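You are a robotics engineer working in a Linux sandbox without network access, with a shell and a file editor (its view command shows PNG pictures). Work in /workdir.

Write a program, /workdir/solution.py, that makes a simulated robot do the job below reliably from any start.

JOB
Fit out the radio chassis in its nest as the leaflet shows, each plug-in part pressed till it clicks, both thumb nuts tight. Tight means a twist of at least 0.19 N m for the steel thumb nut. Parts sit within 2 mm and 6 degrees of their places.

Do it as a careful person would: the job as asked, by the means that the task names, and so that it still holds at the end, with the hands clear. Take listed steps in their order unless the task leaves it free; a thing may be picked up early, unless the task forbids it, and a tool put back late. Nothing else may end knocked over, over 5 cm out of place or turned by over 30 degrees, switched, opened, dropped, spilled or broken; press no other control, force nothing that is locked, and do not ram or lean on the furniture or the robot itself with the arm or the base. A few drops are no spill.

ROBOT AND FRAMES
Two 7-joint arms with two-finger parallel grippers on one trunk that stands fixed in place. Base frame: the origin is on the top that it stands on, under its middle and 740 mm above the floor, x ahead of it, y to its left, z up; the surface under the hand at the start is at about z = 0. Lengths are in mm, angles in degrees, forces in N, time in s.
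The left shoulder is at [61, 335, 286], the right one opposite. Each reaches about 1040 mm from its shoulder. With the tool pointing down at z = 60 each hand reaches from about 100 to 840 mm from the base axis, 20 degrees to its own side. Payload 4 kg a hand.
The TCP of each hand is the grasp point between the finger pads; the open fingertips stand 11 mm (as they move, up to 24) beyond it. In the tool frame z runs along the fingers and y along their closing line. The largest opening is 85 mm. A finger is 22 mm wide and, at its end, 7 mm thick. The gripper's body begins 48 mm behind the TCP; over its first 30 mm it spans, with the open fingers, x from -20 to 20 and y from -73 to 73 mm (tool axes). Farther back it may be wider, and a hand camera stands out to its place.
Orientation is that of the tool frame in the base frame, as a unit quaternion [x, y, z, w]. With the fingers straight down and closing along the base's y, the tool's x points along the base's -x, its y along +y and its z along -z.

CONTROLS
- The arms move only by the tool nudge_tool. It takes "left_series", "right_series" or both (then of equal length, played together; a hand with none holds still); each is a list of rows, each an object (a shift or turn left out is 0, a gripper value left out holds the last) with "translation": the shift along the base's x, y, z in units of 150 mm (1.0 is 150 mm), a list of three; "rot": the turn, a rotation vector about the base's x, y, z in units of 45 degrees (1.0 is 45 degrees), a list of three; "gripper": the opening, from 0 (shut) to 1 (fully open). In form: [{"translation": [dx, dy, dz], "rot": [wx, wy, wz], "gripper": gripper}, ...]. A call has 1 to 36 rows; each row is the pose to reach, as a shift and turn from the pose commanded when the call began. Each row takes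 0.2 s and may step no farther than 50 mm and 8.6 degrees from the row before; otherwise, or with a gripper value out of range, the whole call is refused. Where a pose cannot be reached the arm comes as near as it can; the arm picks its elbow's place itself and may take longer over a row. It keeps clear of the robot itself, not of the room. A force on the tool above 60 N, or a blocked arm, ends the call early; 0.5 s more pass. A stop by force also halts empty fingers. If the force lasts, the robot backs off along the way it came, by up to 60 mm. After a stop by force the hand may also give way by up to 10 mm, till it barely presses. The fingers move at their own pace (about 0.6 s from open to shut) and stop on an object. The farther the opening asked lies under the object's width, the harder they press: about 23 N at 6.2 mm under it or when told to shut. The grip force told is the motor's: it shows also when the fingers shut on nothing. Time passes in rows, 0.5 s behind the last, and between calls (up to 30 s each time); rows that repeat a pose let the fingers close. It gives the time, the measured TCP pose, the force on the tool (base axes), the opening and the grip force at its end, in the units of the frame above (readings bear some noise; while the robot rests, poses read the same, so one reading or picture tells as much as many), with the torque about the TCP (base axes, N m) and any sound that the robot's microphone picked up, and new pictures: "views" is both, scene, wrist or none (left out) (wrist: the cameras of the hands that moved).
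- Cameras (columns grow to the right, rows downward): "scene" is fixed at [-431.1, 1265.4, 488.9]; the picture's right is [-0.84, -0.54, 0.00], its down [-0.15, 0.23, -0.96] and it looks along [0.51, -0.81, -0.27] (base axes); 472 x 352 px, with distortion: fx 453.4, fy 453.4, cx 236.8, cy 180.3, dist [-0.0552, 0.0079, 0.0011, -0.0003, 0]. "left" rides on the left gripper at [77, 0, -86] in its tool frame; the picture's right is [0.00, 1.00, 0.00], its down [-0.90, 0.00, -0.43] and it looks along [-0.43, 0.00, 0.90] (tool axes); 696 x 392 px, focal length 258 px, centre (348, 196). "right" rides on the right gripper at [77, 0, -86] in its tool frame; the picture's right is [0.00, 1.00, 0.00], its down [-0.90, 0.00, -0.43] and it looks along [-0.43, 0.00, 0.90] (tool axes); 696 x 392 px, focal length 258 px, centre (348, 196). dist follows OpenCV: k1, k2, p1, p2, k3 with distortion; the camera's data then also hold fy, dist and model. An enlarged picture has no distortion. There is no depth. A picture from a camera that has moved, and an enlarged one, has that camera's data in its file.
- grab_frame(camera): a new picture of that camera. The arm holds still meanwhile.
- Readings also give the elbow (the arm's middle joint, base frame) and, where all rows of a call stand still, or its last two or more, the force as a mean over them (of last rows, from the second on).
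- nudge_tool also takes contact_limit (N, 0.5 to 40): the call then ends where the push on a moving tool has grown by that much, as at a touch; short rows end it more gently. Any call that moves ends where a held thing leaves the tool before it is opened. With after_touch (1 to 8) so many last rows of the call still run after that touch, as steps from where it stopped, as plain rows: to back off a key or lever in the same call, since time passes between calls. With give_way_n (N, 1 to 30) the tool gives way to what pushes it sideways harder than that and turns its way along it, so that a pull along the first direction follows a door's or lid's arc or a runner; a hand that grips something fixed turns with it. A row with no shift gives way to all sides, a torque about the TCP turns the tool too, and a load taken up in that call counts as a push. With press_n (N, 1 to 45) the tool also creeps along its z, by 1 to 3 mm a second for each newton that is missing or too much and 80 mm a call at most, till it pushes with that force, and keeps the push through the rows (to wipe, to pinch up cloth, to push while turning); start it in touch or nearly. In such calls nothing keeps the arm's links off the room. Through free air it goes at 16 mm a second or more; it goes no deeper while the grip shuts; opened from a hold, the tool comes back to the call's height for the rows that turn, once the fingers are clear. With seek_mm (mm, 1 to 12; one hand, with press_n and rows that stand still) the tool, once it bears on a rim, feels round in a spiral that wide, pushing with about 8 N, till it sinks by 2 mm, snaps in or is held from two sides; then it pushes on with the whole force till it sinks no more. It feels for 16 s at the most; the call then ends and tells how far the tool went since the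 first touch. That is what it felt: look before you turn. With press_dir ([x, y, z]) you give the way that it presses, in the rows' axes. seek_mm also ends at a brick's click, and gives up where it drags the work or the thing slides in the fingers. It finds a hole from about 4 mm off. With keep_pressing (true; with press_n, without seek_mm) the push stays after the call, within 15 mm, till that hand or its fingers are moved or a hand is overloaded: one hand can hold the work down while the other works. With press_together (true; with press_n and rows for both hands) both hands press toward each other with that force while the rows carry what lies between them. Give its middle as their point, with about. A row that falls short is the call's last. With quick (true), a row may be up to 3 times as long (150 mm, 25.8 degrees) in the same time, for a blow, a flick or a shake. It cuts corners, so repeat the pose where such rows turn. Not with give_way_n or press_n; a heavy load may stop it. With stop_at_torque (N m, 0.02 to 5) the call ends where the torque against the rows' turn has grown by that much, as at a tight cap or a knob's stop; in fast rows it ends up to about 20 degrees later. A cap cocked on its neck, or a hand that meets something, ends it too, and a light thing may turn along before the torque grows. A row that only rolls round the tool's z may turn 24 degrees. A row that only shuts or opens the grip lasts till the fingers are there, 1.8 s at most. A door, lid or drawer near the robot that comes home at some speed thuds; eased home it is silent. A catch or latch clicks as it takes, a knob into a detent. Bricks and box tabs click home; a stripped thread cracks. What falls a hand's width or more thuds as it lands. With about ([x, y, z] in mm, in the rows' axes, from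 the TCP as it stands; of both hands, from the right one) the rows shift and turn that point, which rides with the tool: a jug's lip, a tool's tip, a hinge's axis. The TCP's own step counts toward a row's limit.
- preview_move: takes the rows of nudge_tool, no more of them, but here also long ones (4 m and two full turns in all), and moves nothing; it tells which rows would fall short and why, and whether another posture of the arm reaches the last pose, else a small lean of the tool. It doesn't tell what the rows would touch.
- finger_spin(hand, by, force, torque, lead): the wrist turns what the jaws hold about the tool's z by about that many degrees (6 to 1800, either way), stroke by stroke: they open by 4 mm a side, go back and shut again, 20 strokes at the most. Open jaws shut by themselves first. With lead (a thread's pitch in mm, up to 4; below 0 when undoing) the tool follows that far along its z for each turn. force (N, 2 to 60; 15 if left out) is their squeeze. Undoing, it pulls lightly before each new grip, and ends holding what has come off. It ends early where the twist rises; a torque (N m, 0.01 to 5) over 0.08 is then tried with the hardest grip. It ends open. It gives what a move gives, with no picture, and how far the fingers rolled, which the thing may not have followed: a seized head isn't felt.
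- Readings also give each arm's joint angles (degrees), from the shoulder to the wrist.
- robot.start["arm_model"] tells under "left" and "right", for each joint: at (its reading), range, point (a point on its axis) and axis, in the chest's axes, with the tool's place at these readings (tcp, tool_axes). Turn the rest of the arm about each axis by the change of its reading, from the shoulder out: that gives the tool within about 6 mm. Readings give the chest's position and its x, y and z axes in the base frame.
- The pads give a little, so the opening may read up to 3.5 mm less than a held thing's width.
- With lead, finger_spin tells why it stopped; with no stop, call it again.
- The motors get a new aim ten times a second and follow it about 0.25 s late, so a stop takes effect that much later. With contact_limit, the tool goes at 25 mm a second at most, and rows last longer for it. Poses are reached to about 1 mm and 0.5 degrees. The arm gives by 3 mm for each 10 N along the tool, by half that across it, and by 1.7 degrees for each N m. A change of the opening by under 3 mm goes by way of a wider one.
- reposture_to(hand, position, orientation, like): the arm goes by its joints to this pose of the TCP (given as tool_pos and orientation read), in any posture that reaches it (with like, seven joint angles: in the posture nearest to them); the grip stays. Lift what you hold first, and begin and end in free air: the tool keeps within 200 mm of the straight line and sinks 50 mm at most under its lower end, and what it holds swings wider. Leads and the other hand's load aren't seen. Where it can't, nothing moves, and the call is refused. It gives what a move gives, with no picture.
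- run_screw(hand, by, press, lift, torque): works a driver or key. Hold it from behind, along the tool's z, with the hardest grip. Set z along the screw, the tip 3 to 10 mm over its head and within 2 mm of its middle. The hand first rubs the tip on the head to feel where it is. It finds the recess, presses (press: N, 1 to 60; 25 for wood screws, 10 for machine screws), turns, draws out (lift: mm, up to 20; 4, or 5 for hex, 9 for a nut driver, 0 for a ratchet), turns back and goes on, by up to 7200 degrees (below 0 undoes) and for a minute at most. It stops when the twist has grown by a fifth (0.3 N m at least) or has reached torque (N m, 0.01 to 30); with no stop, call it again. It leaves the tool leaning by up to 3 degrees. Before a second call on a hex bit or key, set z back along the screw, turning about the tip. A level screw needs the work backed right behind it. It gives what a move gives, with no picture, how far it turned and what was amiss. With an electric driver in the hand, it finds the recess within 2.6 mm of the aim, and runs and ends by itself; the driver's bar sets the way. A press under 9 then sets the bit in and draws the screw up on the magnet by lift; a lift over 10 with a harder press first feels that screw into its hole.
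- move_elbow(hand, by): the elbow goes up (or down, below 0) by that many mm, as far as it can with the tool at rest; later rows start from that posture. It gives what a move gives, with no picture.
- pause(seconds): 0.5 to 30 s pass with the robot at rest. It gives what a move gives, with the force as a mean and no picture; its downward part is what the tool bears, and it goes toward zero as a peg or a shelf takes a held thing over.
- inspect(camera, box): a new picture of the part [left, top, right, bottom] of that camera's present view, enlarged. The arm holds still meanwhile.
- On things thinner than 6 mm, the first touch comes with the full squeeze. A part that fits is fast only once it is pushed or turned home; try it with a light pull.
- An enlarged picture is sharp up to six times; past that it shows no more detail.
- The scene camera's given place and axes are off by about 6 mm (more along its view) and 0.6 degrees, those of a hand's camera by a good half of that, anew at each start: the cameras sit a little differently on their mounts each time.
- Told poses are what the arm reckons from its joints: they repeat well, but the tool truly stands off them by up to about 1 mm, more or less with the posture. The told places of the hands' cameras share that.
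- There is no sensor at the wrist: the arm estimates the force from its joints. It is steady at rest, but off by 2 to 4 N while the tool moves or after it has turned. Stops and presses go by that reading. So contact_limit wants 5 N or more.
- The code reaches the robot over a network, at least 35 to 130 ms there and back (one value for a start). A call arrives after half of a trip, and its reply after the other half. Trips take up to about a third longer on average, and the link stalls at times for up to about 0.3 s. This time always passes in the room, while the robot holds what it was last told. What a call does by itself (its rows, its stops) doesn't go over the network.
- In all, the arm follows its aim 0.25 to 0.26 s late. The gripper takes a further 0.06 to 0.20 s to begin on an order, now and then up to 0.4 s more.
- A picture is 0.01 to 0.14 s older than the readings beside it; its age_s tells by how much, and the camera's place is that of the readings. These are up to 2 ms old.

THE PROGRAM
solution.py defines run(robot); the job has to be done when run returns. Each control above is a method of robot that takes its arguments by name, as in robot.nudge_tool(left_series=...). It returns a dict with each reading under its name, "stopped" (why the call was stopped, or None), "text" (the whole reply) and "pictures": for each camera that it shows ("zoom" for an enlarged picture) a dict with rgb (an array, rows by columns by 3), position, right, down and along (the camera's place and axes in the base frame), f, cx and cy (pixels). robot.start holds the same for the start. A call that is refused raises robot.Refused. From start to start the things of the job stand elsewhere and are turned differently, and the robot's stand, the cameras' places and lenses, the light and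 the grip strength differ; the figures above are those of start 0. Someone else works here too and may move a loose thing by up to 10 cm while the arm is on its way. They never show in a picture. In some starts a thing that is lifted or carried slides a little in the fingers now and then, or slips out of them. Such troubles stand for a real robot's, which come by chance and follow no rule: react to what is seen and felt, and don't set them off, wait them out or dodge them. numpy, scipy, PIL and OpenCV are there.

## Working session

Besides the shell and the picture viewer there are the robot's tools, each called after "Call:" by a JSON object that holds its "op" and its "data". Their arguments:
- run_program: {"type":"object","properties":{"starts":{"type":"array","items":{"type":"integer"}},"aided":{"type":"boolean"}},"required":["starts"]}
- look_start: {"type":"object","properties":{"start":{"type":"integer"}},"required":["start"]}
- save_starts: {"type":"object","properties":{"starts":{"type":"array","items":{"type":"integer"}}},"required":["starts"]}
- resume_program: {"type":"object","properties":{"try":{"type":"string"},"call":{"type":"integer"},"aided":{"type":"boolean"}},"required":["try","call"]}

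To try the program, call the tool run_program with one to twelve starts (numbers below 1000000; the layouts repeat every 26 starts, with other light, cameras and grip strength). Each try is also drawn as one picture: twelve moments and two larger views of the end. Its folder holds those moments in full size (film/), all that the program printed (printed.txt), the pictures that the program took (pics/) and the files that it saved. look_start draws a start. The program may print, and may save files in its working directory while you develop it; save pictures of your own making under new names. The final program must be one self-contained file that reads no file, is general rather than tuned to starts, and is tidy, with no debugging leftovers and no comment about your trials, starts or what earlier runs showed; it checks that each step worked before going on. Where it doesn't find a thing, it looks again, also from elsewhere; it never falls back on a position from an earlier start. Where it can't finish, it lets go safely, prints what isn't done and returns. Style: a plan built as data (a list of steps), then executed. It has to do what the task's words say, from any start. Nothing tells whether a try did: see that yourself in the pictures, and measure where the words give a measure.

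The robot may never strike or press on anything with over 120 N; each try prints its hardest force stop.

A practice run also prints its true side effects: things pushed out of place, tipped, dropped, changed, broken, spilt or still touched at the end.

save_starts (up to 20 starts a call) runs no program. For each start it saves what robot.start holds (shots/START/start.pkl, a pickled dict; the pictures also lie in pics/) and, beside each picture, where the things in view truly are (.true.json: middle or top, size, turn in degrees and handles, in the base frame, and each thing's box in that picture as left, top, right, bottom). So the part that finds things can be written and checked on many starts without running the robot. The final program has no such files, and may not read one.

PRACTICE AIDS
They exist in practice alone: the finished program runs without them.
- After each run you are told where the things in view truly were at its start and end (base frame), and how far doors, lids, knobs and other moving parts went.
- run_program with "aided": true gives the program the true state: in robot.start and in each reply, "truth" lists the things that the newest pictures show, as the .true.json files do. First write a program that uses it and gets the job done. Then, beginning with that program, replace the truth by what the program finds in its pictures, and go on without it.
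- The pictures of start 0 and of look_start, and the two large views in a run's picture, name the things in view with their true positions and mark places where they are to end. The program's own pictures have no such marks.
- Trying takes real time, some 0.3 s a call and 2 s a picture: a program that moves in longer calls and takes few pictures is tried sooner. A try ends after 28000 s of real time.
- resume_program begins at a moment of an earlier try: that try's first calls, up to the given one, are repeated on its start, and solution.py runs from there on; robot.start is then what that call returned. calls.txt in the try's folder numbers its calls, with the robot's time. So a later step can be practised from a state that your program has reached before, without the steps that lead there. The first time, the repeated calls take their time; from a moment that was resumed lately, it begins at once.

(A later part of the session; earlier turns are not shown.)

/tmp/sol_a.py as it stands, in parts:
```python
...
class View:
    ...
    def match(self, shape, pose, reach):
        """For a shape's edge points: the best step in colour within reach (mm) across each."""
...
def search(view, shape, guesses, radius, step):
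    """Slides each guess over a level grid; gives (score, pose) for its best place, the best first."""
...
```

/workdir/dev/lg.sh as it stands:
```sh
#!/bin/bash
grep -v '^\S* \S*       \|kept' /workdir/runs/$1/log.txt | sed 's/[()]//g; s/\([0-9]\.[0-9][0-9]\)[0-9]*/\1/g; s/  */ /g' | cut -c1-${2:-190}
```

```bash
cd /workdir; cat /tmp/blind.out | cut -c1-150; for s in 104 105 106 107 108 113 114 118 120 125 126 129; do echo "== $s"; dev/lg.sh 025_start$s 140 | grep 'TROUB\|troub\|REFUS\|SLID\|PRESS' | sed 's/^\[[0-9]* #[0-9]*\] //' | sort | uniq -c | sort -rn | head -12; done
```

```text
== 024_start3
All parts are fitted and both thumb nuts are tight.
robot time 1106.919017466797 real 16 cpu 19
not in place: []
== 024_start6
All parts are fitted and both thumb nuts are tight.
robot time 1033.66368795291 real 15 cpu 18
not in place: []
== 024_start7
All parts are fitted and both thumb nuts are tight.
robot time 1026.3871284431218 real 51 cpu 23
not in place: []
== 024_start9
All parts are fitted and both thumb nuts are tight.
robot time 1278.4336049487258 real 42 cpu 26
not in place: []
== 024_start11
All parts are fitted and both thumb nuts are tight.
robot time 1023.9919270296366 real 78 cpu 16
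not in place: []
== 024_start14
Stopped: the brown power connector is out of reach. Not done: brown power connector into its socket; grey speaker connector into its socket; yellow ph
robot time 92.70761023978716 real 50 cpu 10
not in place: ['brown power connector into its socket', 'grey speaker connector into its socket', 'yellow phone connector into its socket', 'silver tu
== 024_start15
All parts are fitted and both thumb nuts are tight.
robot time 987.0315629670221 real 59 cpu 14
not in place: []
== 024_start16
All parts are fitted and both thumb nuts are tight.
robot time 1017.1547069294254 real 311 cpu 157
not in place: []
== 024_start21
All parts are fitted and both thumb nuts are tight.
robot time 1103.683310286603 real 35 cpu 18
not in place: []
== 024_start25
Stopped: the silver tuner is nowhere to be seen. Not done: silver tuner into its socket; blue wireless module into its socket; gold shield can into it
robot time 201.54811738252408 real 10 cpu 8
not in place: ['silver tuner into its socket', 'blue wireless module into its socket', 'gold shield can into its socket', 'black heat sink into its so
== 024_start2
Stopped: it takes too many moves. Not done: yellow phone connector into its socket; silver tuner into its socket; blue wireless module into its socket
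robot time 645.1025458898374 real 32 cpu 27
not in place: ['yellow phone connector into its socket', 'silver tuner into its socket', 'blue wireless module into its socket', 'gold shield can into
== 024_start3
All parts are fitted and both thumb nuts are tight.
robot time 2450.2222573748572 real 82 cpu 69
not in place: []
== 024_start9
Stopped: it takes too many moves. Not done: grey speaker connector into its socket; yellow phone connector into its socket; silver tuner into its sock
robot time 501.3697400014506 real 22 cpu 22
not in place: ['grey speaker connector into its socket', 'yellow phone connector into its socket', 'silver tuner into its socket', 'blue wireless modu
== 024_start10
Stopped: the gold shield can is out of reach. Not done: gold shield can into its socket; black heat sink into its socket; orange relay into its socket
robot time 769.6316909782319 real 32 cpu 32
not in place: ['gold shield can into its socket', 'black heat sink into its socket', 'orange relay into its socket', 'orange relay into its socket', '
== 024_start14
Stopped: the brown power connector is out of reach. Not done: brown power connector into its socket; grey speaker connector into its socket; yellow ph
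robot time 92.70761023978716 real 15 cpu 15
not in place: ['brown power connector into its socket', 'grey speaker connector into its socket', 'yellow phone connector into its socket', 'silver tu
== 024_start16
Stopped: there is no free way for the arm. Not done: orange relay into its socket; orange relay into its socket; green blade fuse into its socket; red
robot time 1070.6190014760123 real 133 cpu 124
not in place: ['orange relay into its socket', 'orange relay into its socket', 'green blade fuse into its socket', 'red blade fuse into its socket', '
== 104
      8 SLID
      6 TROUBLE the hold-down bridge does not lie right down
== 105
      9 SLID
      3 TROUBLE the steel thumb nut slipped out of the fingers
      2 TROUBLE the steel thumb nut is out of reach
      1 travel trouble 50 there is no free way for the arm
      1 travel trouble 50 the steel thumb nut slipped out of the fingers
      1 travel trouble 50 the silver tuner slipped out of the fingers
      1 travel trouble 200 there is no free way for the arm
      1 TROUBLE the yellow phone connector does not go into its socket
      1 TROUBLE the silver tuner slipped out of the fingers
      1 TROUBLE the hold-down bridge does not lie right down
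      1 PRESS 12 0.81 ['snap']
== 106
     10 SLID
      3 TROUBLE the hold-down bridge does not lie right down
      1 PRESS 12 1.24 ['snap']
== 107
     14 TROUBLE the hand did not reach its place: None
      3 SLID
== 108
     36 SLID
     11 travel trouble 50 there is no free way for the arm
     11 travel trouble 200 there is no free way for the arm
     10 travel trouble 50 the robot refused a move: it found no way there; nothing moved
      9 TROUBLE there is no free way for the arm
      8 travel trouble 200 the robot refused a move: it found no way there; nothing moved
      6 TROUBLE the robot refused a move: it found no way there; nothing moved
      3 TROUBLE the yellow phone connector does not go into its socket
      3 TROUBLE the black heat sink does not go into its socket
      2 TROUBLE the hand did not reach its place: None
      2 REFUSED reposture_to [63.14, -142.83, 129.67] [83.16, 41.13, 0.0, 82.70, -10.59, 69.32, -33.26] it found no way there; nothing m
      2 REFUSED reposture_to [61.93, -141.51, 128.64] [85.52, 37.66, 0.0, 88.33, -7.35, 61.82, -36.60] it found no way there; nothing mo
== 113
     24 SLID
      5 TROUBLE the hold-down bridge does not go over the studs
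      2 TROUBLE the hand did not reach its place: None
      2 TROUBLE the blue wireless module does not click into its socket
      2 TROUBLE the black heat sink does not go into its socket
      1 TROUBLE the brown power connector was not between the fingers
      1 PRESS 32 6.57 []
      1 PRESS 32 4.90 []
      1 PRESS 32 -0.12 ['snap']
      1 PRESS 24 5.97 []
      1 PRESS 24 5.50 []
      1 PRESS 24 5.27 []
== 114
     20 SLID
      4 TROUBLE the steel thumb nut was not between the fingers
      3 TROUBLE the hold-down bridge does not go over the studs
      2 REFUSED reposture_to [166.01, -270.53, 340.14] [80.0, 46.36, 0.0, 29.98, 0.0, 103.64, -79.99] it found no way there; nothing mov
      1 travel trouble 50 there is no free way for the arm
      1 travel trouble 50 the robot refused a move: it found no way there; nothing moved
      1 travel trouble 200 there is no free way for the arm
      1 travel trouble 200 the robot refused a move: it found no way there; nothing moved
      1 TROUBLE there is no free way for the arm
      1 TROUBLE the yellow phone connector is no longer where it was
      1 TROUBLE the yellow phone connector does not go into its socket
      1 TROUBLE the steel thumb nut is no longer where it was
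== 118
     14 TROUBLE the brown power connector is out of reach
      1 SLID
== 120
     12 SLID
      8 travel trouble 50 there is no free way for the arm
      8 travel trouble 200 there is no free way for the arm
      8 TROUBLE there is no free way for the arm
      4 TROUBLE the hand did not reach its place: None
      1 travel trouble 50 the orange relay slipped out of the fingers
      1 TROUBLE the orange relay slipped out of the fingers
      1 TROUBLE the orange relay does not go into its socket
      1 TROUBLE the green blade fuse slipped out of the fingers
      1 PRESS 18 0.14 ['snap']
      1 PRESS 12 4.44 []
== 125
     15 SLID
      6 TROUBLE the hand did not reach its place: None
      1 TROUBLE the yellow phone connector does not go into its socket
      1 TROUBLE the silver tuner does not go into its socket
      1 PRESS 12 1.08 ['snap']
== 126
     10 SLID
      2 TROUBLE the hold-down bridge does not lie right down
      1 TROUBLE the gold shield can is no longer where it was
== 129
     15 travel trouble 50 there is no free way for the arm
     15 travel trouble 200 there is no free way for the arm
     15 TROUBLE there is no free way for the arm
      7 SLID
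      1 TROUBLE the hand did not reach its place: None
```

```bash
cd /workdir; for s in 107 125 120 108 113 129; do echo "== $s"; grep -m2 -B4 'TROUBLE the hand did not' runs/025_start$s/log.txt | grep -v kept | sed 's/  */ /g' | cut -c1-300 | head -8; done
```

```text
== 107
[282 #149] hover yellow phone connector 0.8284453925708671 0.8641975308641975 [ 1.53 -1.92 0. ] 0.3736050066706509
[284 #150] r nudge [ -8.84 -1.23 -52.28] g=-1 lim=None -> [160.1, 341.8, 63.2] w 25.7 F [0.7, 1.6, -0.5] right hand out of reach, approached as far as the arm can: row 3 (row 3: the arm would meet the robot's body; short by 8.0 mm and 0.0 degrees)
[285 #152] r nudge [-1.43 -0.64 -8. ] g=-1 lim=None -> [160.4, 341.8, 63.4] w 25.7 F [1.4, 1.2, -0.6] right hand out of reach, approached as far as the arm can: row 1 (row 1: the arm would meet the robot's body; short by 8.0 mm and 0.0 degrees)
[286 #153] TROUBLE the hand did not reach its place: None
--
[293 #160] hover yellow phone connector 0.8082679275454213 0.8271604938271605 [ 0.14 -0.16 0. ] 0.04250141180875863
[295 #161] r nudge [-10.28 0.47 -52.25] g=-1 lim=None -> [160.3, 341.1, 60.9] w 25.7 F [0.9, -0.3, 1.1] right hand out of reach, approached as far as the arm can: row 3 (row 3: the arm would meet the robot's body; short by 6.0 mm and 0.0 degrees)
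[296 #163] r nudge [-1.4 -0.2 -5.88] g=-1 lim=None -> [160.5, 341.1, 61.2] w 25.7 F [1.3, -0.2, 0.4] right hand out of reach, approached as far as the arm can: row 1 (row 1: the arm would meet the robot's body; short by 6.0 mm and 0.0 degrees)
== 125
[1098 #619] seated steel thumb nut -2.9985475166622138 0.586406275656539 ['snap']
[1099 #620] l nudge [-0.21 -0.45 -7.41] g=-1 lim=None -> [191.6, 133.3, 103.8] w 0.0 F [-0.2, 4.6, 24.6] 
[1101 #622] l nudge [-0.21 -0.35 -7.21] g=-1 lim=None -> [191.7, 133.3, 103.7] w 0.0 F [2.7, 7.7, 49.4] 
[1102 #623] TROUBLE the hand did not reach its place: None
--
[1108 #629] r nudge [0. 0. 3.] g=-1 lim=None -> [349.8, -408.0, 213.1] w 18.0 F [0.2, 1.3, -1.8] 
[1110 #630] l nudge [0 0 0] g=37 lim=None -> [191.6, 133.5, 135.0] w 36.8 F [0.6, -2.3, -0.8] 
[1114 #631] l nudge [ -0.21 -0.35 -38.56] g=-1 lim=None -> [190.0, 133.4, 113.8] w 36.8 F [2.0, -2.1, -0.5] left hand out of reach, approached as far as the arm can: row 18 (row 18: joint 6, 7 at its end (1 is at the shoulder); short by 2.0 mm and 6.0 degrees)
== 120
[1134 #573] seated steel thumb nut 3.3196808795319868 0.4942492149059045 ['snap']
[1135 #574] r nudge [ 0.56 2.21 -5.64] g=-1 lim=None -> [254.3, -127.5, 102.3] w 0.0 F [-1.2, -5.8, 21.6] 
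[1137 #576] r nudge [ 0.36 1.21 -4.94] g=-1 lim=None -> [254.4, -127.4, 102.2] w 0.0 F [-5.2, -7.8, 39.6] 
[1138 #577] TROUBLE the hand did not reach its place: None
--
[1242 #590] seated steel thumb nut 0.6122976328056637 0.49290245609962335 ['snap']
[1243 #591] r nudge [-0.65 0.7 -5.63] g=-1 lim=None -> [255.3, -127.0, 100.1] w 0.0 F [-0.6, -2.6, 15.3] 
[1245 #593] r nudge [-0.65 0.6 -5.43] g=-1 lim=None -> [255.3, -126.9, 100.0] w 0.0 F [-3.2, -4.8, 35.2] 
== 108
[504 #268] l nudge [ 0. 0. -17.23] g=-1 lim=9 -> [241.3, -186.7, 60.2] w 13.9 F [-0.1, -1.3, 0.7] stopped in row 7 (left hand): the force on the tool changed by as much as was asked; the commanded pose now lies on the row's line, as far along as th
[504 #268] plug (1.3, 0) 9 8.2 [ 2.61 -0.75] []
[505 #269] l nudge [0.02 2.6 1.27] g=-1 lim=None -> [241.3, -186.4, 61.0] w 13.9 F [0.1, -6.2, -1.3] 
[507 #271] l nudge [0.76 3.33 0.37] g=-1 lim=None -> [241.5, -186.1, 64.0] w 13.9 F [-2.0, -10.7, -0.7] 
[508 #272] TROUBLE the hand did not reach its place: None
--
[2067 #1061] seated steel thumb nut -0.8924510927918874 0.5769925033916278 ['snap']
[2068 #1062] l nudge [-0.02 -0.83 -6.46] g=-1 lim=None -> [191.7, -69.3, 100.5] w 0.0 F [-1.4, 5.3, 13.7] 
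== 113
[1669 #888] seated steel thumb nut 1.9617326532554245 0.7075821049991313 ['snap']
[1670 #889] r nudge [-0.94 1.98 -5.75] g=-1 lim=None -> [192.9, -71.8, 101.2] w 0.0 F [-1.5, -7.7, 17.4] 
[1672 #891] r nudge [-0.74 1.78 -5.55] g=-1 lim=None -> [192.8, -71.8, 101.1] w 0.0 F [-1.1, -11.3, 30.7] 
[1673 #892] TROUBLE the hand did not reach its place: None
--
[1762 #905] seated steel thumb nut 0.06733077613699834 0.46882243863168693 ['snap']
[1763 #906] r nudge [-0.28 -0.44 -6.13] g=-1 lim=None -> [192.4, -69.6, 99.7] w 0.0 F [-3.9, 0.4, 14.0] 
[1765 #908] r nudge [-0.18 -0.44 -5.93] g=-1 lim=None -> [192.3, -69.6, 99.6] w 0.0 F [-6.5, -2.0, 28.3] 
== 129
[374 #183] hover silver tuner 0.8990935888768392 1.0 [0.47 0.68 0. ] 0.11472005631361896
[376 #184] l nudge [-10.91 -27.66 -46.54] g=-1 lim=None -> [172.3, -364.4, 69.3] w 24.8 F [-0.1, 1.7, 0.8] left hand out of reach, approached as far as the arm can: row 3 (row 3: the arm would meet the robot's body; short by 12.0 mm and 0.0 degrees)
[378 #186] l nudge [-2.07 -5.71 -9.66] g=-1 lim=None -> [172.3, -364.3, 69.7] w 24.8 F [-0.2, 1.5, 1.1] left hand out of reach, approached as far as the arm can: row 1 (row 1: the arm would meet the robot's body; short by 11.0 mm and 0.0 degrees)
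[379 #187] TROUBLE the hand did not reach its place: None
```

```bash
cd /workdir; cat > dev/sl.py <<'EOF'
import re,sys,glob
for d in sorted(glob.glob('/workdir/runs/'+sys.argv[1]+'*')):
    L=[l for l in open(d+'/log.txt') if not re.match(r'\S+ \S+ {5}',l) and 'kept' not in l]
    out=[]
    for i,l in enumerate(L):
        if '] slide' in l:
            v=[float(x) for x in re.findall(r'-?\d+\.\d*',l.split('slide')[1])]
            name=L[i-1].split('in hand ')[1].split('[')[0].split()[-1][:5]
            if name in('board','bridg'): continue
            nxt=[x for x in L[i+1:i+5] if re.search('] (plug|thread on|set down)',x)]
            r=nxt[0].split('] ',1)[1].replace('(0, 0)','').replace('thread on','t').replace('plug','p').replace('set down','sd').split('[')[0].strip()[:10] if nxt else ''
            if 'SLID' in L[i+1]: out.append(f'{name}({v[0]:.1f},{v[2]:.1f},{v[4]:.1f}){r}')
    print(d[-3:],' | '.join(out[:16]))
EOF
python3 dev/sl.py 025
```

```text
104 conne(-0.8,0.2,2.5)p  9 4.6 | conne(-0.4,0.2,-5.7)sd 0.21171 | conne(-1.2,1.4,-4.1)p  9 3.6 | tuner(0.8,-1.6,-0.3)p  9 1.7 | modul(-1.3,1.8,0.7)p  9 1.6 | sink(1.5,-2.9,-3.2)p  9 3.5
105 conne(-0.2,0.2,2.8)p  9 5.0 | conne(1.0,-1.2,2.1)p  9 7.0 | conne(-0.4,-0.1,3.1)sd 3.71873 | conne(-0.6,2.2,-1.8)p  9 1.5 | tuner(0.2,2.7,1.9)p  9 5.9 | sink(1.3,-3.4,1.3)p  9 3.1 | relay(0.8,-1.7,-0.7)p  9 5.1
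106 conne(-1.1,0.7,1.3)p  9 4.6 | conne(-1.0,0.7,3.3)p  9 3.7 | modul(-0.5,2.0,-1.3)p  9 1.1 | can(0.1,0.6,-4.0)p  9 -0.2 | sink(0.0,-1.8,7.4)p  9 6.5 | relay(-1.0,1.1,3.5)p  9 2.8 | relay(2.1,-1.6,-8.8)p  9 5.6 | fuse(0.7,-1.5,-0.2)p  9 5.3
107 conne(-0.9,0.6,0.6)sd 0.03482 | conne(-0.6,-0.1,2.5)p  9 4.8
108 conne(0.3,0.1,-5.4)p  9 5.3 | conne(2.6,-1.2,-0.1)p  9 8.1 | conne(-0.1,-2.0,-3.5)sd 3.06083 | conne(1.3,-2.9,1.7)p  9 7.0 | conne(1.5,-4.5,1.3)p  9 8.1 | conne(1.1,-1.2,-0.2)sd 5.88732 | conne(0.8,-1.0,-0.3)sd 6.58390 | conne(0.9,-2.6,1.8)sd 9.43478 | conne(1.4,-2.5,-0.7)sd 11.8541 | conne(1.0,-2.4,2.0)p  9 6.2 | conne(1.2,-2.5,2.2)sd 5.27762 | conne(0.7,-1.6,-0.3)sd 6.90978 | conne(0.8,-1.4,-0.6)sd 7.97673 | conne(1.6,-2.2,-0.6)sd 10.1249 | conne(1.2,-4.2,2.5)sd 28.3005 | conne(-1.0,1.0,3.3)p  9 3.5
113 conne(0.1,0.4,2.6)p  9 4.2 | conne(0.1,-0.5,2.5)p  9 5.2 | conne(0.1,0.2,-2.9)p  9 3.7 | tuner(0.9,-1.7,-0.4)p  9 1.5 | modul(-0.9,3.3,-1.3)p  9 3.2 | can(-2.3,3.6,-3.2)sd -1.5818 | sink(2.0,-6.2,5.9)p  9 11.2 | sink(-2.4,4.8,-0.2)sd 3.64589 | sink(1.7,-5.7,5.1)p  9 10.9 | sink(-2.3,5.0,0.9)sd 2.83131 | sink(0.1,-1.7,7.6)p  9 6.0 | nut(-0.7,0.0,4.9)t  6.7
114 conne(0.7,-0.2,-3.1)p  9 5.2 | conne(5.8,-5.0,5.6)p  9 9.7 | conne(2.0,-2.6,-2.0)sd 6.02956 | conne(2.7,-2.3,1.2)sd 7.98098 | conne(1.8,-2.2,0.9)sd 9.96368 | conne(1.1,-1.1,0.5)p  9 5.2 | tuner(0.2,-1.4,-2.3)p  9 1.3 | can(1.1,-1.6,2.3)sd 2.76070 | sink(-0.2,-1.6,7.4)p  9 4.1 | relay(-1.2,3.0,-0.9)p  9 1.7 | fuse(0.8,-0.7,3.5)p  9 3.8 | nut(-0.7,1.9,-6.5)sd -1.5880
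118 
120 conne(0.1,1.4,3.3)p  9 5.6 | conne(-0.3,0.3,2.4)p  9 5.1 | conne(-2.5,4.3,1.6)p  9 3.5 | modul(1.2,-2.0,-0.6)p  9 6.0 | can(-0.3,0.0,3.7)p  9 -0.0 | sink(0.4,-1.0,2.2)p  9 1.1 | relay(-0.1,1.5,-1.3)p  9 2.7 | relay(2.6,-1.8,-8.8)p  9 6.3 | nut(-1.3,0.7,4.4)t  6.0 | nut(-1.5,1.1,3.5)t  5.8
125 conne(0.4,-0.2,-2.4)p  9 5.2 | conne(-0.0,0.4,2.9)p  9 4.9 | conne(1.2,-2.0,-0.7)p  9 6.5 | conne(1.4,-2.0,-0.7)sd 4.27407 | tuner(3.4,-0.2,-0.3)p  9 9.1 | tuner(-4.3,5.7,-7.0)sd 1.08212 | tuner(0.6,-1.4,-0.5)p  9 0.9 | modul(-1.3,3.0,-1.1)p  9 0.6 | sink(-1.1,2.4,-3.7)p  9 -0.5 | relay(-1.7,0.6,7.7)p  9 3.5 | relay(-0.9,1.7,0.2)p  9 2.8 | fuse(-0.8,-0.3,3.6)p  9 3.8 | nut(0.2,3.0,-0.2)t  7.4
126 conne(-0.1,-0.3,2.8)p  9 5.0 | conne(-1.0,-0.2,-3.6)p  9 4.8 | tuner(-0.8,1.8,0.6)p  9 -1.8 | sink(-0.4,-1.4,5.1)p  9 3.3 | relay(-2.6,1.9,8.2)p  9 2.4 | relay(-2.4,1.2,8.5)p  9 2.9 | fuse(-0.2,0.1,3.3)p  9 3.3 | nut(-0.7,0.3,4.6)t  6.7
129 conne(-0.9,-1.3,-0.2)p  9 5.7 | conne(-1.4,1.1,3.3)p  9 3.2 | tuner(1.1,-0.9,-0.9)sd 0.45245 | tuner(-0.5,1.4,0.4)p  9 -1.5 | modul(0.6,0.7,-3.2)sd -0.4388 | modul(1.8,-3.9,1.2)p  9 3.8
```

```bash
cd /workdir; grep -n 'thread on\|spun\|seated steel\|TROUB' runs/025_start125/log.txt | tail -22 | head -9 | sed 's/  */ /g' | cut -c1-420; grep -A3 'spun' runs/025_start126/log.txt | grep -v kept | sed 's/  */ /g'| cut -c1-330 | head -24
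```

```text
126:[187 #95] thread on (0, 0) 0.4 [0.06 0.18]
408:[550 #305] TROUBLE the yellow phone connector does not go into its socket
499:[657 #373] TROUBLE the silver tuner does not go into its socket
767:[971 #556] thread on (0, 0) 0.4 [0.22 0.29]
794:[1008 #576] thread on (0, 0) 0.5 [-0.17 0.76]
821:[1042 #596] thread on (0, 0) -0.3 [0.43 0.02]
850:[1076 #617] thread on (0, 0) 7.4 [-0.15 -0.34]
852:[1098 #618] spun [0.16 0.56 9.45] ['fingers rolled: 222.0', 'strokes: 2', 'stopped: the grip shut on nothing']
853:[1098 #619] seated steel thumb nut -2.9985475166622138 0.586406275656539 ['snap']
[1011 #572] spun [ 0.01 -0.29 5.67] ['fingers rolled: 930.0', 'strokes: 6']
[1011 #573] seated steel thumb nut 3.7475716502818486 0.828800465997464 ['snap']
[1012 #574] r nudge [-0.07 0.21 0.09] g=-1 lim=None -> [241.8, 183.7, 96.7] w 37.4 F [0.2, 1.3, -2.2] 
--
[1084 #575] spun [0.37 0.09 5.26] ['fingers rolled: 900.0', 'strokes: 6']
[1084 #576] seated steel thumb nut 1.2615523608339316 0.7819481946460578 ['snap']
[1086 #577] r nudge [-0.4 -0.14 -2.02] g=-1 lim=None -> [242.1, 184.1, 94.2] w 37.4 F [1.6, 1.5, 0.8] 
--
[1124 #578] spun [ 0.7 -0.46 2.98] ['fingers rolled: 322.0', 'strokes: 4', 'stopped: the twist at the wrist rose to the torque asked for']
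[1124 #579] seated steel thumb nut 0.21527373741606937 0.8216251615944482 ['snap']
[1126 #580] r nudge [-0.69 0.44 -0.8 ] g=-1 lim=None -> [242.7, 183.4, 92.9] w 37.4 F [-0.2, 2.4, -1.0] 
--
[1150 #581] spun [0.59 0.36 2.12] ['fingers rolled: 120.0', 'strokes: 3']
[1151 #582] r nudge [ 0. 0. 40.] g=-1 lim=None -> [241.9, 184.1, 133.9] w 37.4 F [0.7, 1.3, -0.7] 
[1151 #582] STEP second thumb nut tight left pitch 0 0 cost 3 final True [ 269.34 -235.21 0. ] [0. 0. 1.]
[1155 #583] r repos [ 90 -7 0 96 0 91 -162] -> [60.5, -70.2, 400.1] w 37.4 F [1.8, 0.4, -0.2] [ 91 -8 1 96 0 91 -162] 
--
[1250 #603] spun [ 1.02 -0.1 4.26] ['fingers rolled: 940.0', 'strokes: 6']
[1250 #604] seated steel thumb nut 3.1266557710182994 0.8063978830586137 ['snap']
[1252 #605] l nudge [-1.12 0.11 0.84] g=-1 lim=None -> [241.0, 38.7, 95.8] w 38.1 F [-0.5, -1.1, -1.5] 
--
[1323 #606] spun [ 1.42 -0.31 2.19] ['fingers rolled: 900.0', 'strokes: 6']
[1323 #607] seated steel thumb nut 0.5910009779072638 0.7858248548791897 ['snap']
[1324 #608] l nudge [-1.38 0.31 0.42] g=-1 lim=None -> [241.1, 38.6, 93.4] w 38.1 F [0.4, -1.3, -1.5] 
```

```bash
cd /workdir; dev/lg.sh 025_start113 150 | grep -A22 -m1 'STEP bridge' ; dev/lg.sh 025_start114 150 | grep -A16 -m1 'STEP bridge'
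```

```text
[1075 #579] STEP bridge onto the spacers left pitch 0 0 cost 3 final True [ 225.99 -292.66 0. ] [0. 0. 1.]
[1095 #586] hover hold-down bridge 0.94 1.0 [-1.14 -1.31 0. ] 0.31
[1107 #593] in hand hold-down bridge [ 0.26 -0.16 -2.91 -0.04 -2.54 0.01] 0.95
[1107 #593] slide [ 0.26 -0.16 -2.91 -0.04 -2.54 0.01]
[1107 #593] SLID
[1115 #598] thread on 0, 0 3.3 [-0.27 0.31]
[1122 #603] thread on 0, 0 3.2 [-0.03 0.07]
[1130 #608] thread on 1.3, 0 3.0 [ 0.97 -0.13]
[1134 #611] thread on -1.3, 0 18.1 [-1.67 0.01]
[1141 #616] thread on 0, 1 3.0 [0.17 0.37]
[1149 #621] thread on 0, -1 3.0 [-0.37 -0.99]
[1149 #621] TROUBLE the hold-down bridge does not go over the studs
[1157 #627] in hand hold-down bridge [-0.19 -0.05 3.38 -0.2 -1.12 0.09] 0.93
[1157 #627] slide [-0.19 -0.05 3.38 -0.2 -1.12 0.09]
[1157 #627] SLID
[1165 #631] set down -0.83
[1168 #633] STEP bridge onto the spacers left pitch 0 0 cost 2 final True [ 224.85 -293.97 0. ] [0. 0. 1.]
[1170 #636] hover hold-down bridge 0.92 1.0 [ 0.13 -0.53 0. ] 0.30
[1182 #643] in hand hold-down bridge [ 0.31 0.03 -2.71 -0.02 -2.43 0.06] 0.92
[1182 #643] slide [ 0.31 0.03 -2.71 -0.02 -2.43 0.06]
[1182 #643] SLID
[1190 #648] thread on 0, 0 3.0 [-1.2 -0.02]
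[1198 #653] thread on 0, 0 2.8 [-1.1 -0.32]
[995 #552] STEP bridge onto the spacers left pitch 0 0 cost 3 final True [ 269.82 -247. 0. ] [0. 0. 1.]
[1008 #557] hover hold-down bridge 0.95 1.0 [-1.42 -1.75 0. ] 0.64
[1020 #564] in hand hold-down bridge [ 0.1 -0.14 -2.12 0.05 -2.21 0.05] 0.94
[1020 #564] slide [ 0.1 -0.14 -2.12 0.05 -2.21 0.05]
[1020 #564] SLID
[1027 #569] thread on 0, 0 2.1 [-0.06 -0.68]
[1034 #574] thread on 0, 0 2.2 [0.14 0.22]
[1042 #579] thread on 1.3, 0 2.2 [0.54 0.12]
[1049 #584] thread on -1.3, 0 2.0 [-0.96 -0.48]
[1056 #589] thread on 0, 1 2.2 [-0.46 0.62]
[1063 #594] thread on 0, -1 2.0 [-0.16 -0.68]
[1063 #594] TROUBLE the hold-down bridge does not go over the studs
[1071 #600] in hand hold-down bridge [-0.62 -0.01 2.19 -0.02 -0.71 -0.07] 0.89
[1071 #600] slide [-0.62 -0.01 2.19 -0.02 -0.71 -0.07]
[1071 #600] SLID
[1079 #604] set down -0.50
[1082 #606] STEP bridge onto the spacers left pitch 0 0 cost 1 final True [ 268.4 -248.75 0. ] [0. 0. 1.]
```

```bash
cd /workdir; for s in 129 120 108; do echo "== $s"; grep -m1 -B7 'travel trouble 50 there is no free' runs/025_start$s/log.txt | grep -v kept | sed 's/  */ /g' | cut -c1-190; dev/lg.sh 025_start$s 130 | grep -B1 'travel trouble 50' | grep -v 'travel trouble\|^--' | sed 's/^\[[0-9]* #[0-9]*\] //' | uniq -c | head -14; done; dev/lg.sh 025_start105 170 | grep -A200 'STEP first thumb' | grep -v 'identify\|scan' | head -30
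```

```text
== 129
[491 #256] l nudge [ 0. 0. -12.77] g=-1 lim=9 -> [192.4, -77.7, 61.4] w 12.9 F [-0.2, -0.6, 0.8] stopped in row 6 (left hand): the force on the tool changed by as much as was asked; the comm
[491 #256] plug (0, 0) 9 3.8 [1.36 0.13] ['snap']
[492 #257] l nudge [ 0. 0. -1.] g=19 lim=None -> [192.6, -76.4, 60.2] w 19.1 F [-0.6, 0.3, 1.0] 
[494 #258] l nudge [ 0. 0. 73.09] g=-1 lim=None -> [192.4, -76.7, 133.4] w 19.1 F [0.6, 0.0, 0.8] 
[494 #259] seated blue wireless module 0.7892918191699003 0.9880261978297614 ['snap']
[494 #259] STEP gold shield can into its socket right pitch 0 0 cost 9 final True [ 332.72 -335.76 0. ] [0. 0. 1.]
[494 #259] travel trouble 50 there is no free way for the arm
      1 STEP gold shield can into its socket right pitch 0 0 cost 9 final True [ 332.72 -335.76 0. ] [0. 0. 1.]
      1 STEP orange relay into its socket left pitch 40 40 cost 58 final False [ 11.42 -500.51 0. ] [0. 0. 1.]
      1 STEP orange relay into its socket left pitch 40 40 cost 63 final False [ 11.42 -500.51 0. ] [0. 0. 1.]
      1 STEP orange relay into its socket left pitch 50 50 cost 66 final False [ 11.42 -500.51 0. ] [0. 0. 1.]
      1 STEP orange relay into its socket left pitch 50 50 cost 75 final False [ 11.42 -500.51 0. ] [0. 0. 1.]
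      1 STEP orange relay into its socket left pitch 40 40 cost 83 final False [ 11.42 -500.51 0. ] [0. 0. 1.]
      1 STEP orange relay into its socket left pitch 40 40 cost 88 final False [ 11.42 -500.51 0. ] [0. 0. 1.]
      1 STEP orange relay into its socket left pitch 50 50 cost 91 final False [ 11.42 -500.51 0. ] [0. 0. 1.]
      1 STEP orange relay into its socket left pitch 50 50 cost 100 final False [ 11.42 -500.51 0. ] [0. 0. 1.]
      1 STEP orange relay into its socket left pitch 40 40 cost 108 final False [ 11.42 -500.51 0. ] [0. 0. 1.]
      1 STEP orange relay into its socket left pitch 40 40 cost 113 final False [ 11.42 -500.51 0. ] [0. 0. 1.]
      1 STEP orange relay into its socket left pitch 50 50 cost 116 final False [ 11.42 -500.51 0. ] [0. 0. 1.]
      1 STEP orange relay into its socket left pitch 50 50 cost 125 final False [ 11.42 -500.51 0. ] [0. 0. 1.]
      1 STEP orange relay into its socket left pitch 40 40 cost 133 final False [ 11.42 -500.51 0. ] [0. 0. 1.]
== 120
[176 #101] l nudge [ 0. 0. -13.02] g=-1 lim=19 -> [309.5, -109.5, 58.3] w 13.9 F [-1.2, 1.9, 0.6] stopped in row 14 (left hand): the force on the tool changed by as much as was asked; the co
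[176 #101] plug (0, 0) 19 1.2 [-0.65 -0.15] ['snap']
[177 #102] l nudge [ 0. 0. -1.] g=20 lim=None -> [309.5, -109.3, 57.1] w 19.9 F [-0.7, 1.5, -0.2] 
[179 #103] l nudge [ 0. 0. 72.93] g=-1 lim=None -> [308.3, -109.0, 130.4] w 19.9 F [0.2, 0.5, -3.6] 
[179 #104] seated brown power connector 0.31828019272545305 0.9428305994123126 ['snap']
[179 #104] STEP grey speaker connector into its socket right pitch 0 0 cost 3 final True [ 52.97 136.72 0. ] [0. 0. 1.]
[179 #104] travel trouble 50 there is no free way for the arm
      1 STEP grey speaker connector into its socket right pitch 0 0 cost 3 final True [ 52.97 136.72 0. ] [0. 0. 1.]
      1 STEP grey speaker connector into its socket right pitch 0 0 cost 7 final True [ 52.97 136.72 0. ] [0. 0. 1.]
      2 STEP grey speaker connector into its socket right pitch 8 8 cost 9 final True [ 52.97 136.72 0. ] [0. 0. 1.]
      1 STEP grey speaker connector into its socket right pitch 8 8 cost 12 final True [ 52.97 136.72 0. ] [0. 0. 1.]
      1 STEP grey speaker connector into its socket right pitch 8 8 cost 13 final True [ 52.97 136.72 0. ] [0. 0. 1.]
      1 STEP grey speaker connector into its socket right pitch 16 16 cost 20 final True [ 52.97 136.72 0. ] [0. 0. 1.]
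      1 STEP grey speaker connector into its socket right pitch 16 16 cost 22 final True [ 52.97 136.72 0. ] [0. 0. 1.]
      1 in hand orange relay [-0.25 0.11 -0.21 0.02 0.43 -0.06] 0.80
== 108
[1279 #713] l nudge [ 0. 0. -8.24] g=-1 lim=19 -> [144.7, -161.0, 56.3] w 14.8 F [-1.0, 5.8, 11.2] heard: snap
[1280 #714] plug (0, 0) 19 -2.8 [-1.06 1.32] ['snap']
[1281 #715] l nudge [ 0. 0. -1.] g=21 lim=None -> [145.2, -162.1, 49.4] w 21.1 F [-0.6, -0.2, -0.1] 
[1286 #717] l nudge [ 0. 0. 73.03] g=-1 lim=None -> [145.8, -161.5, 122.5] w 20.8 F [-0.1, 0.0, -1.3] 
[1286 #718] seated orange relay -2.034634330490011 0.7377961896184851 ['snap']
[1286 #718] STEP orange relay into its socket left pitch 0 0 cost 7 final True [ -39.94 -254.04 0. ] [0. 0. 1.]
[1286 #718] travel trouble 50 there is no free way for the arm
      1 REFUSED reposture_to [144.89, -155.59, 189.12] [80.08, 30.84, 0.0, 87.20, 0.0, 61.95, 10.46] it found no way there; no
      1 STEP orange relay into its socket left pitch 0 0 cost 7 final True [ -39.94 -254.04 0. ] [0. 0. 1.]
      1 STEP orange relay into its socket left pitch 0 0 cost 11 final True [ -39.94 -254.04 0. ] [0. 0. 1.]
      1 STEP orange relay into its socket left pitch 8 8 cost 17 final True [ -39.94 -254.04 0. ] [0. 0. 1.]
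      1 STEP orange relay into its socket left pitch 8 8 cost 21 final True [ -39.94 -254.04 0. ] [0. 0. 1.]
      1 STEP orange relay into its socket left pitch 8 8 cost 23 final True [ -39.94 -254.04 0. ] [0. 0. 1.]
      1 STEP orange relay into its socket left pitch 16 16 cost 23 final True [ -39.94 -254.04 0. ] [0. 0. 1.]
      1 STEP orange relay into its socket left pitch 8 8 cost 24 final True [ -39.94 -254.04 0. ] [0. 0. 1.]
      1 STEP orange relay into its socket left pitch 16 16 cost 28 final True [ -39.94 -254.04 0. ] [0. 0. 1.]
      1 STEP orange relay into its socket left pitch 16 16 cost 31 final True [ -39.94 -254.04 0. ] [0. 0. 1.]
      1 REFUSED reposture_to [144.68, -174.33, 129.61] [102.85, 33.73, 35.76, 105.91, -41.48, 36.63, -131.99] it found no way 
      1 TROUBLE the robot refused a move: it found no way there; nothing moved
      1 REFUSED reposture_to [63.14, -142.83, 129.67] [83.16, 41.13, 0.0, 82.70, -10.59, 69.32, -33.26] it found no way there;
      1 REFUSED reposture_to [144.60, -179.57, 129.01] [80.57, 37.85, 0.0, 86.80, 0.0, 55.33, 9.98] it found no way there; not
[779 #462] STEP first thumb nut tight right pitch 0 0 cost 2 final True [ 390.07 -170.87 0. ] [0. 0. 1.]
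[784 #465] hover steel thumb nut 0.76 0.85 [1.59 1.05 0. ] 0.0
[789 #469] in hand steel thumb nut [ 0.36 -0.24 0.54 0.01 -4.45 0. ] 0.66
[794 #472] travel trouble 50 the steel thumb nut slipped out of the fingers
[794 #472] TROUBLE the steel thumb nut slipped out of the fingers
[833 #493] examine steel thumb nut 4 views 0.59 [0., 0., 1.], [ 406.81, -113.03, 8.5 ] was [0. 0. 1.] [ 403.95 -111.99 8.5 ]
[833 #493] STEP first thumb nut tight right pitch 0 0 cost 1 final True [ 406.81 -113.03 0. ] [0. 0. 1.]
[841 #496] hover steel thumb nut 0.76 0.86 [0.26 0.04 0. ] 0.0
[846 #500] in hand steel thumb nut [ 0.83 -0.23 -0.48 0.07 -3.46 0. ] 0.59
[849 #502] TROUBLE the steel thumb nut slipped out of the fingers
[1162 #668] examine steel thumb nut 0 views 1.0 [0., 0., 1.], [ 142.86, -333.81, 8.5 ] was [0. 0. 1.] [ 142.86 -333.81 8.5 ]
[1162 #668] STEP first thumb nut tight left pitch 20 20 cost 39 final False [ 142.86 -333.81 0. ] [0. 0. 1.]
[1182 #674] hover steel thumb nut 0.64 0.86 [7.34 0.76 0. ] 0.0
[1187 #678] in hand steel thumb nut [-0.64 -0.25 0.63 0.08 -0.09 -0.02] 0.95
[1196 #682] in hand steel thumb nut [-0.43 -0.3 0.01 0.08 0.14 -0.01] 0.89
[1196 #682] slide [ 0.21 -0.04 -0.62 0. 0.24 0. ]
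[1203 #686] set down -0.29
[1308 #735] examine steel thumb nut 4 views 0.24 [0. , 0.82, 0.57], [ 395.84, -114.94, 10.39] was [0. 0.82 0.57] [ 396.99 -110.19 10.39]
[1623 #897] examine steel thumb nut 4 views 0.73 [0., 0., 1.], [156.05, 170.56, 8.5 ] was [0. 0. 1.] [160.76 175.25 8.5 ]
[1623 #897] STEP first thumb nut tight right pitch 0 0 cost 1 final True [156.05 170.56 0. ] [0. 0. 1.]
[1628 #900] hover steel thumb nut 0.75 0.85 [0.3 0.23 0. ] 0.0
[1634 #904] in hand steel thumb nut [ 1.35 -0.09 -0.81 0. -3.06 0. ] 0.66
[1636 #905] TROUBLE the steel thumb nut slipped out of the fingers
[1711 #945] examine steel thumb nut 4 views 0.47 [-0., -0., -1.], [181.78, 183.65, 8.5 ] was [-0. -0. -1.] [182.37 183. 8.5 ]
[1739 #958] examine steel thumb nut 4 views 0.27 [0. , 0.82, 0.57], [ 395.82, -115.23, 10.39] was [0. 0. 1.] [ 387.45 -120.96 8.5 ]
[2044 #1116] examine steel thumb nut 4 views 0.54 [-0., -0., -1.], [181.67, 183.69, 8.5 ] was [-0. -0. -1.] [183.3 183.33 8.5 ]
[2044 #1116] TROUBLE the steel thumb nut is out of reach
[2329 #1269] examine steel thumb nut 4 views 0.51 [-0., -0., -1.], [181.76, 183.7 , 8.5 ] was [-0. -0. -1.] [183. 183.46 8.5 ]
[2329 #1269] TROUBLE the steel thumb nut is out of reach
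```

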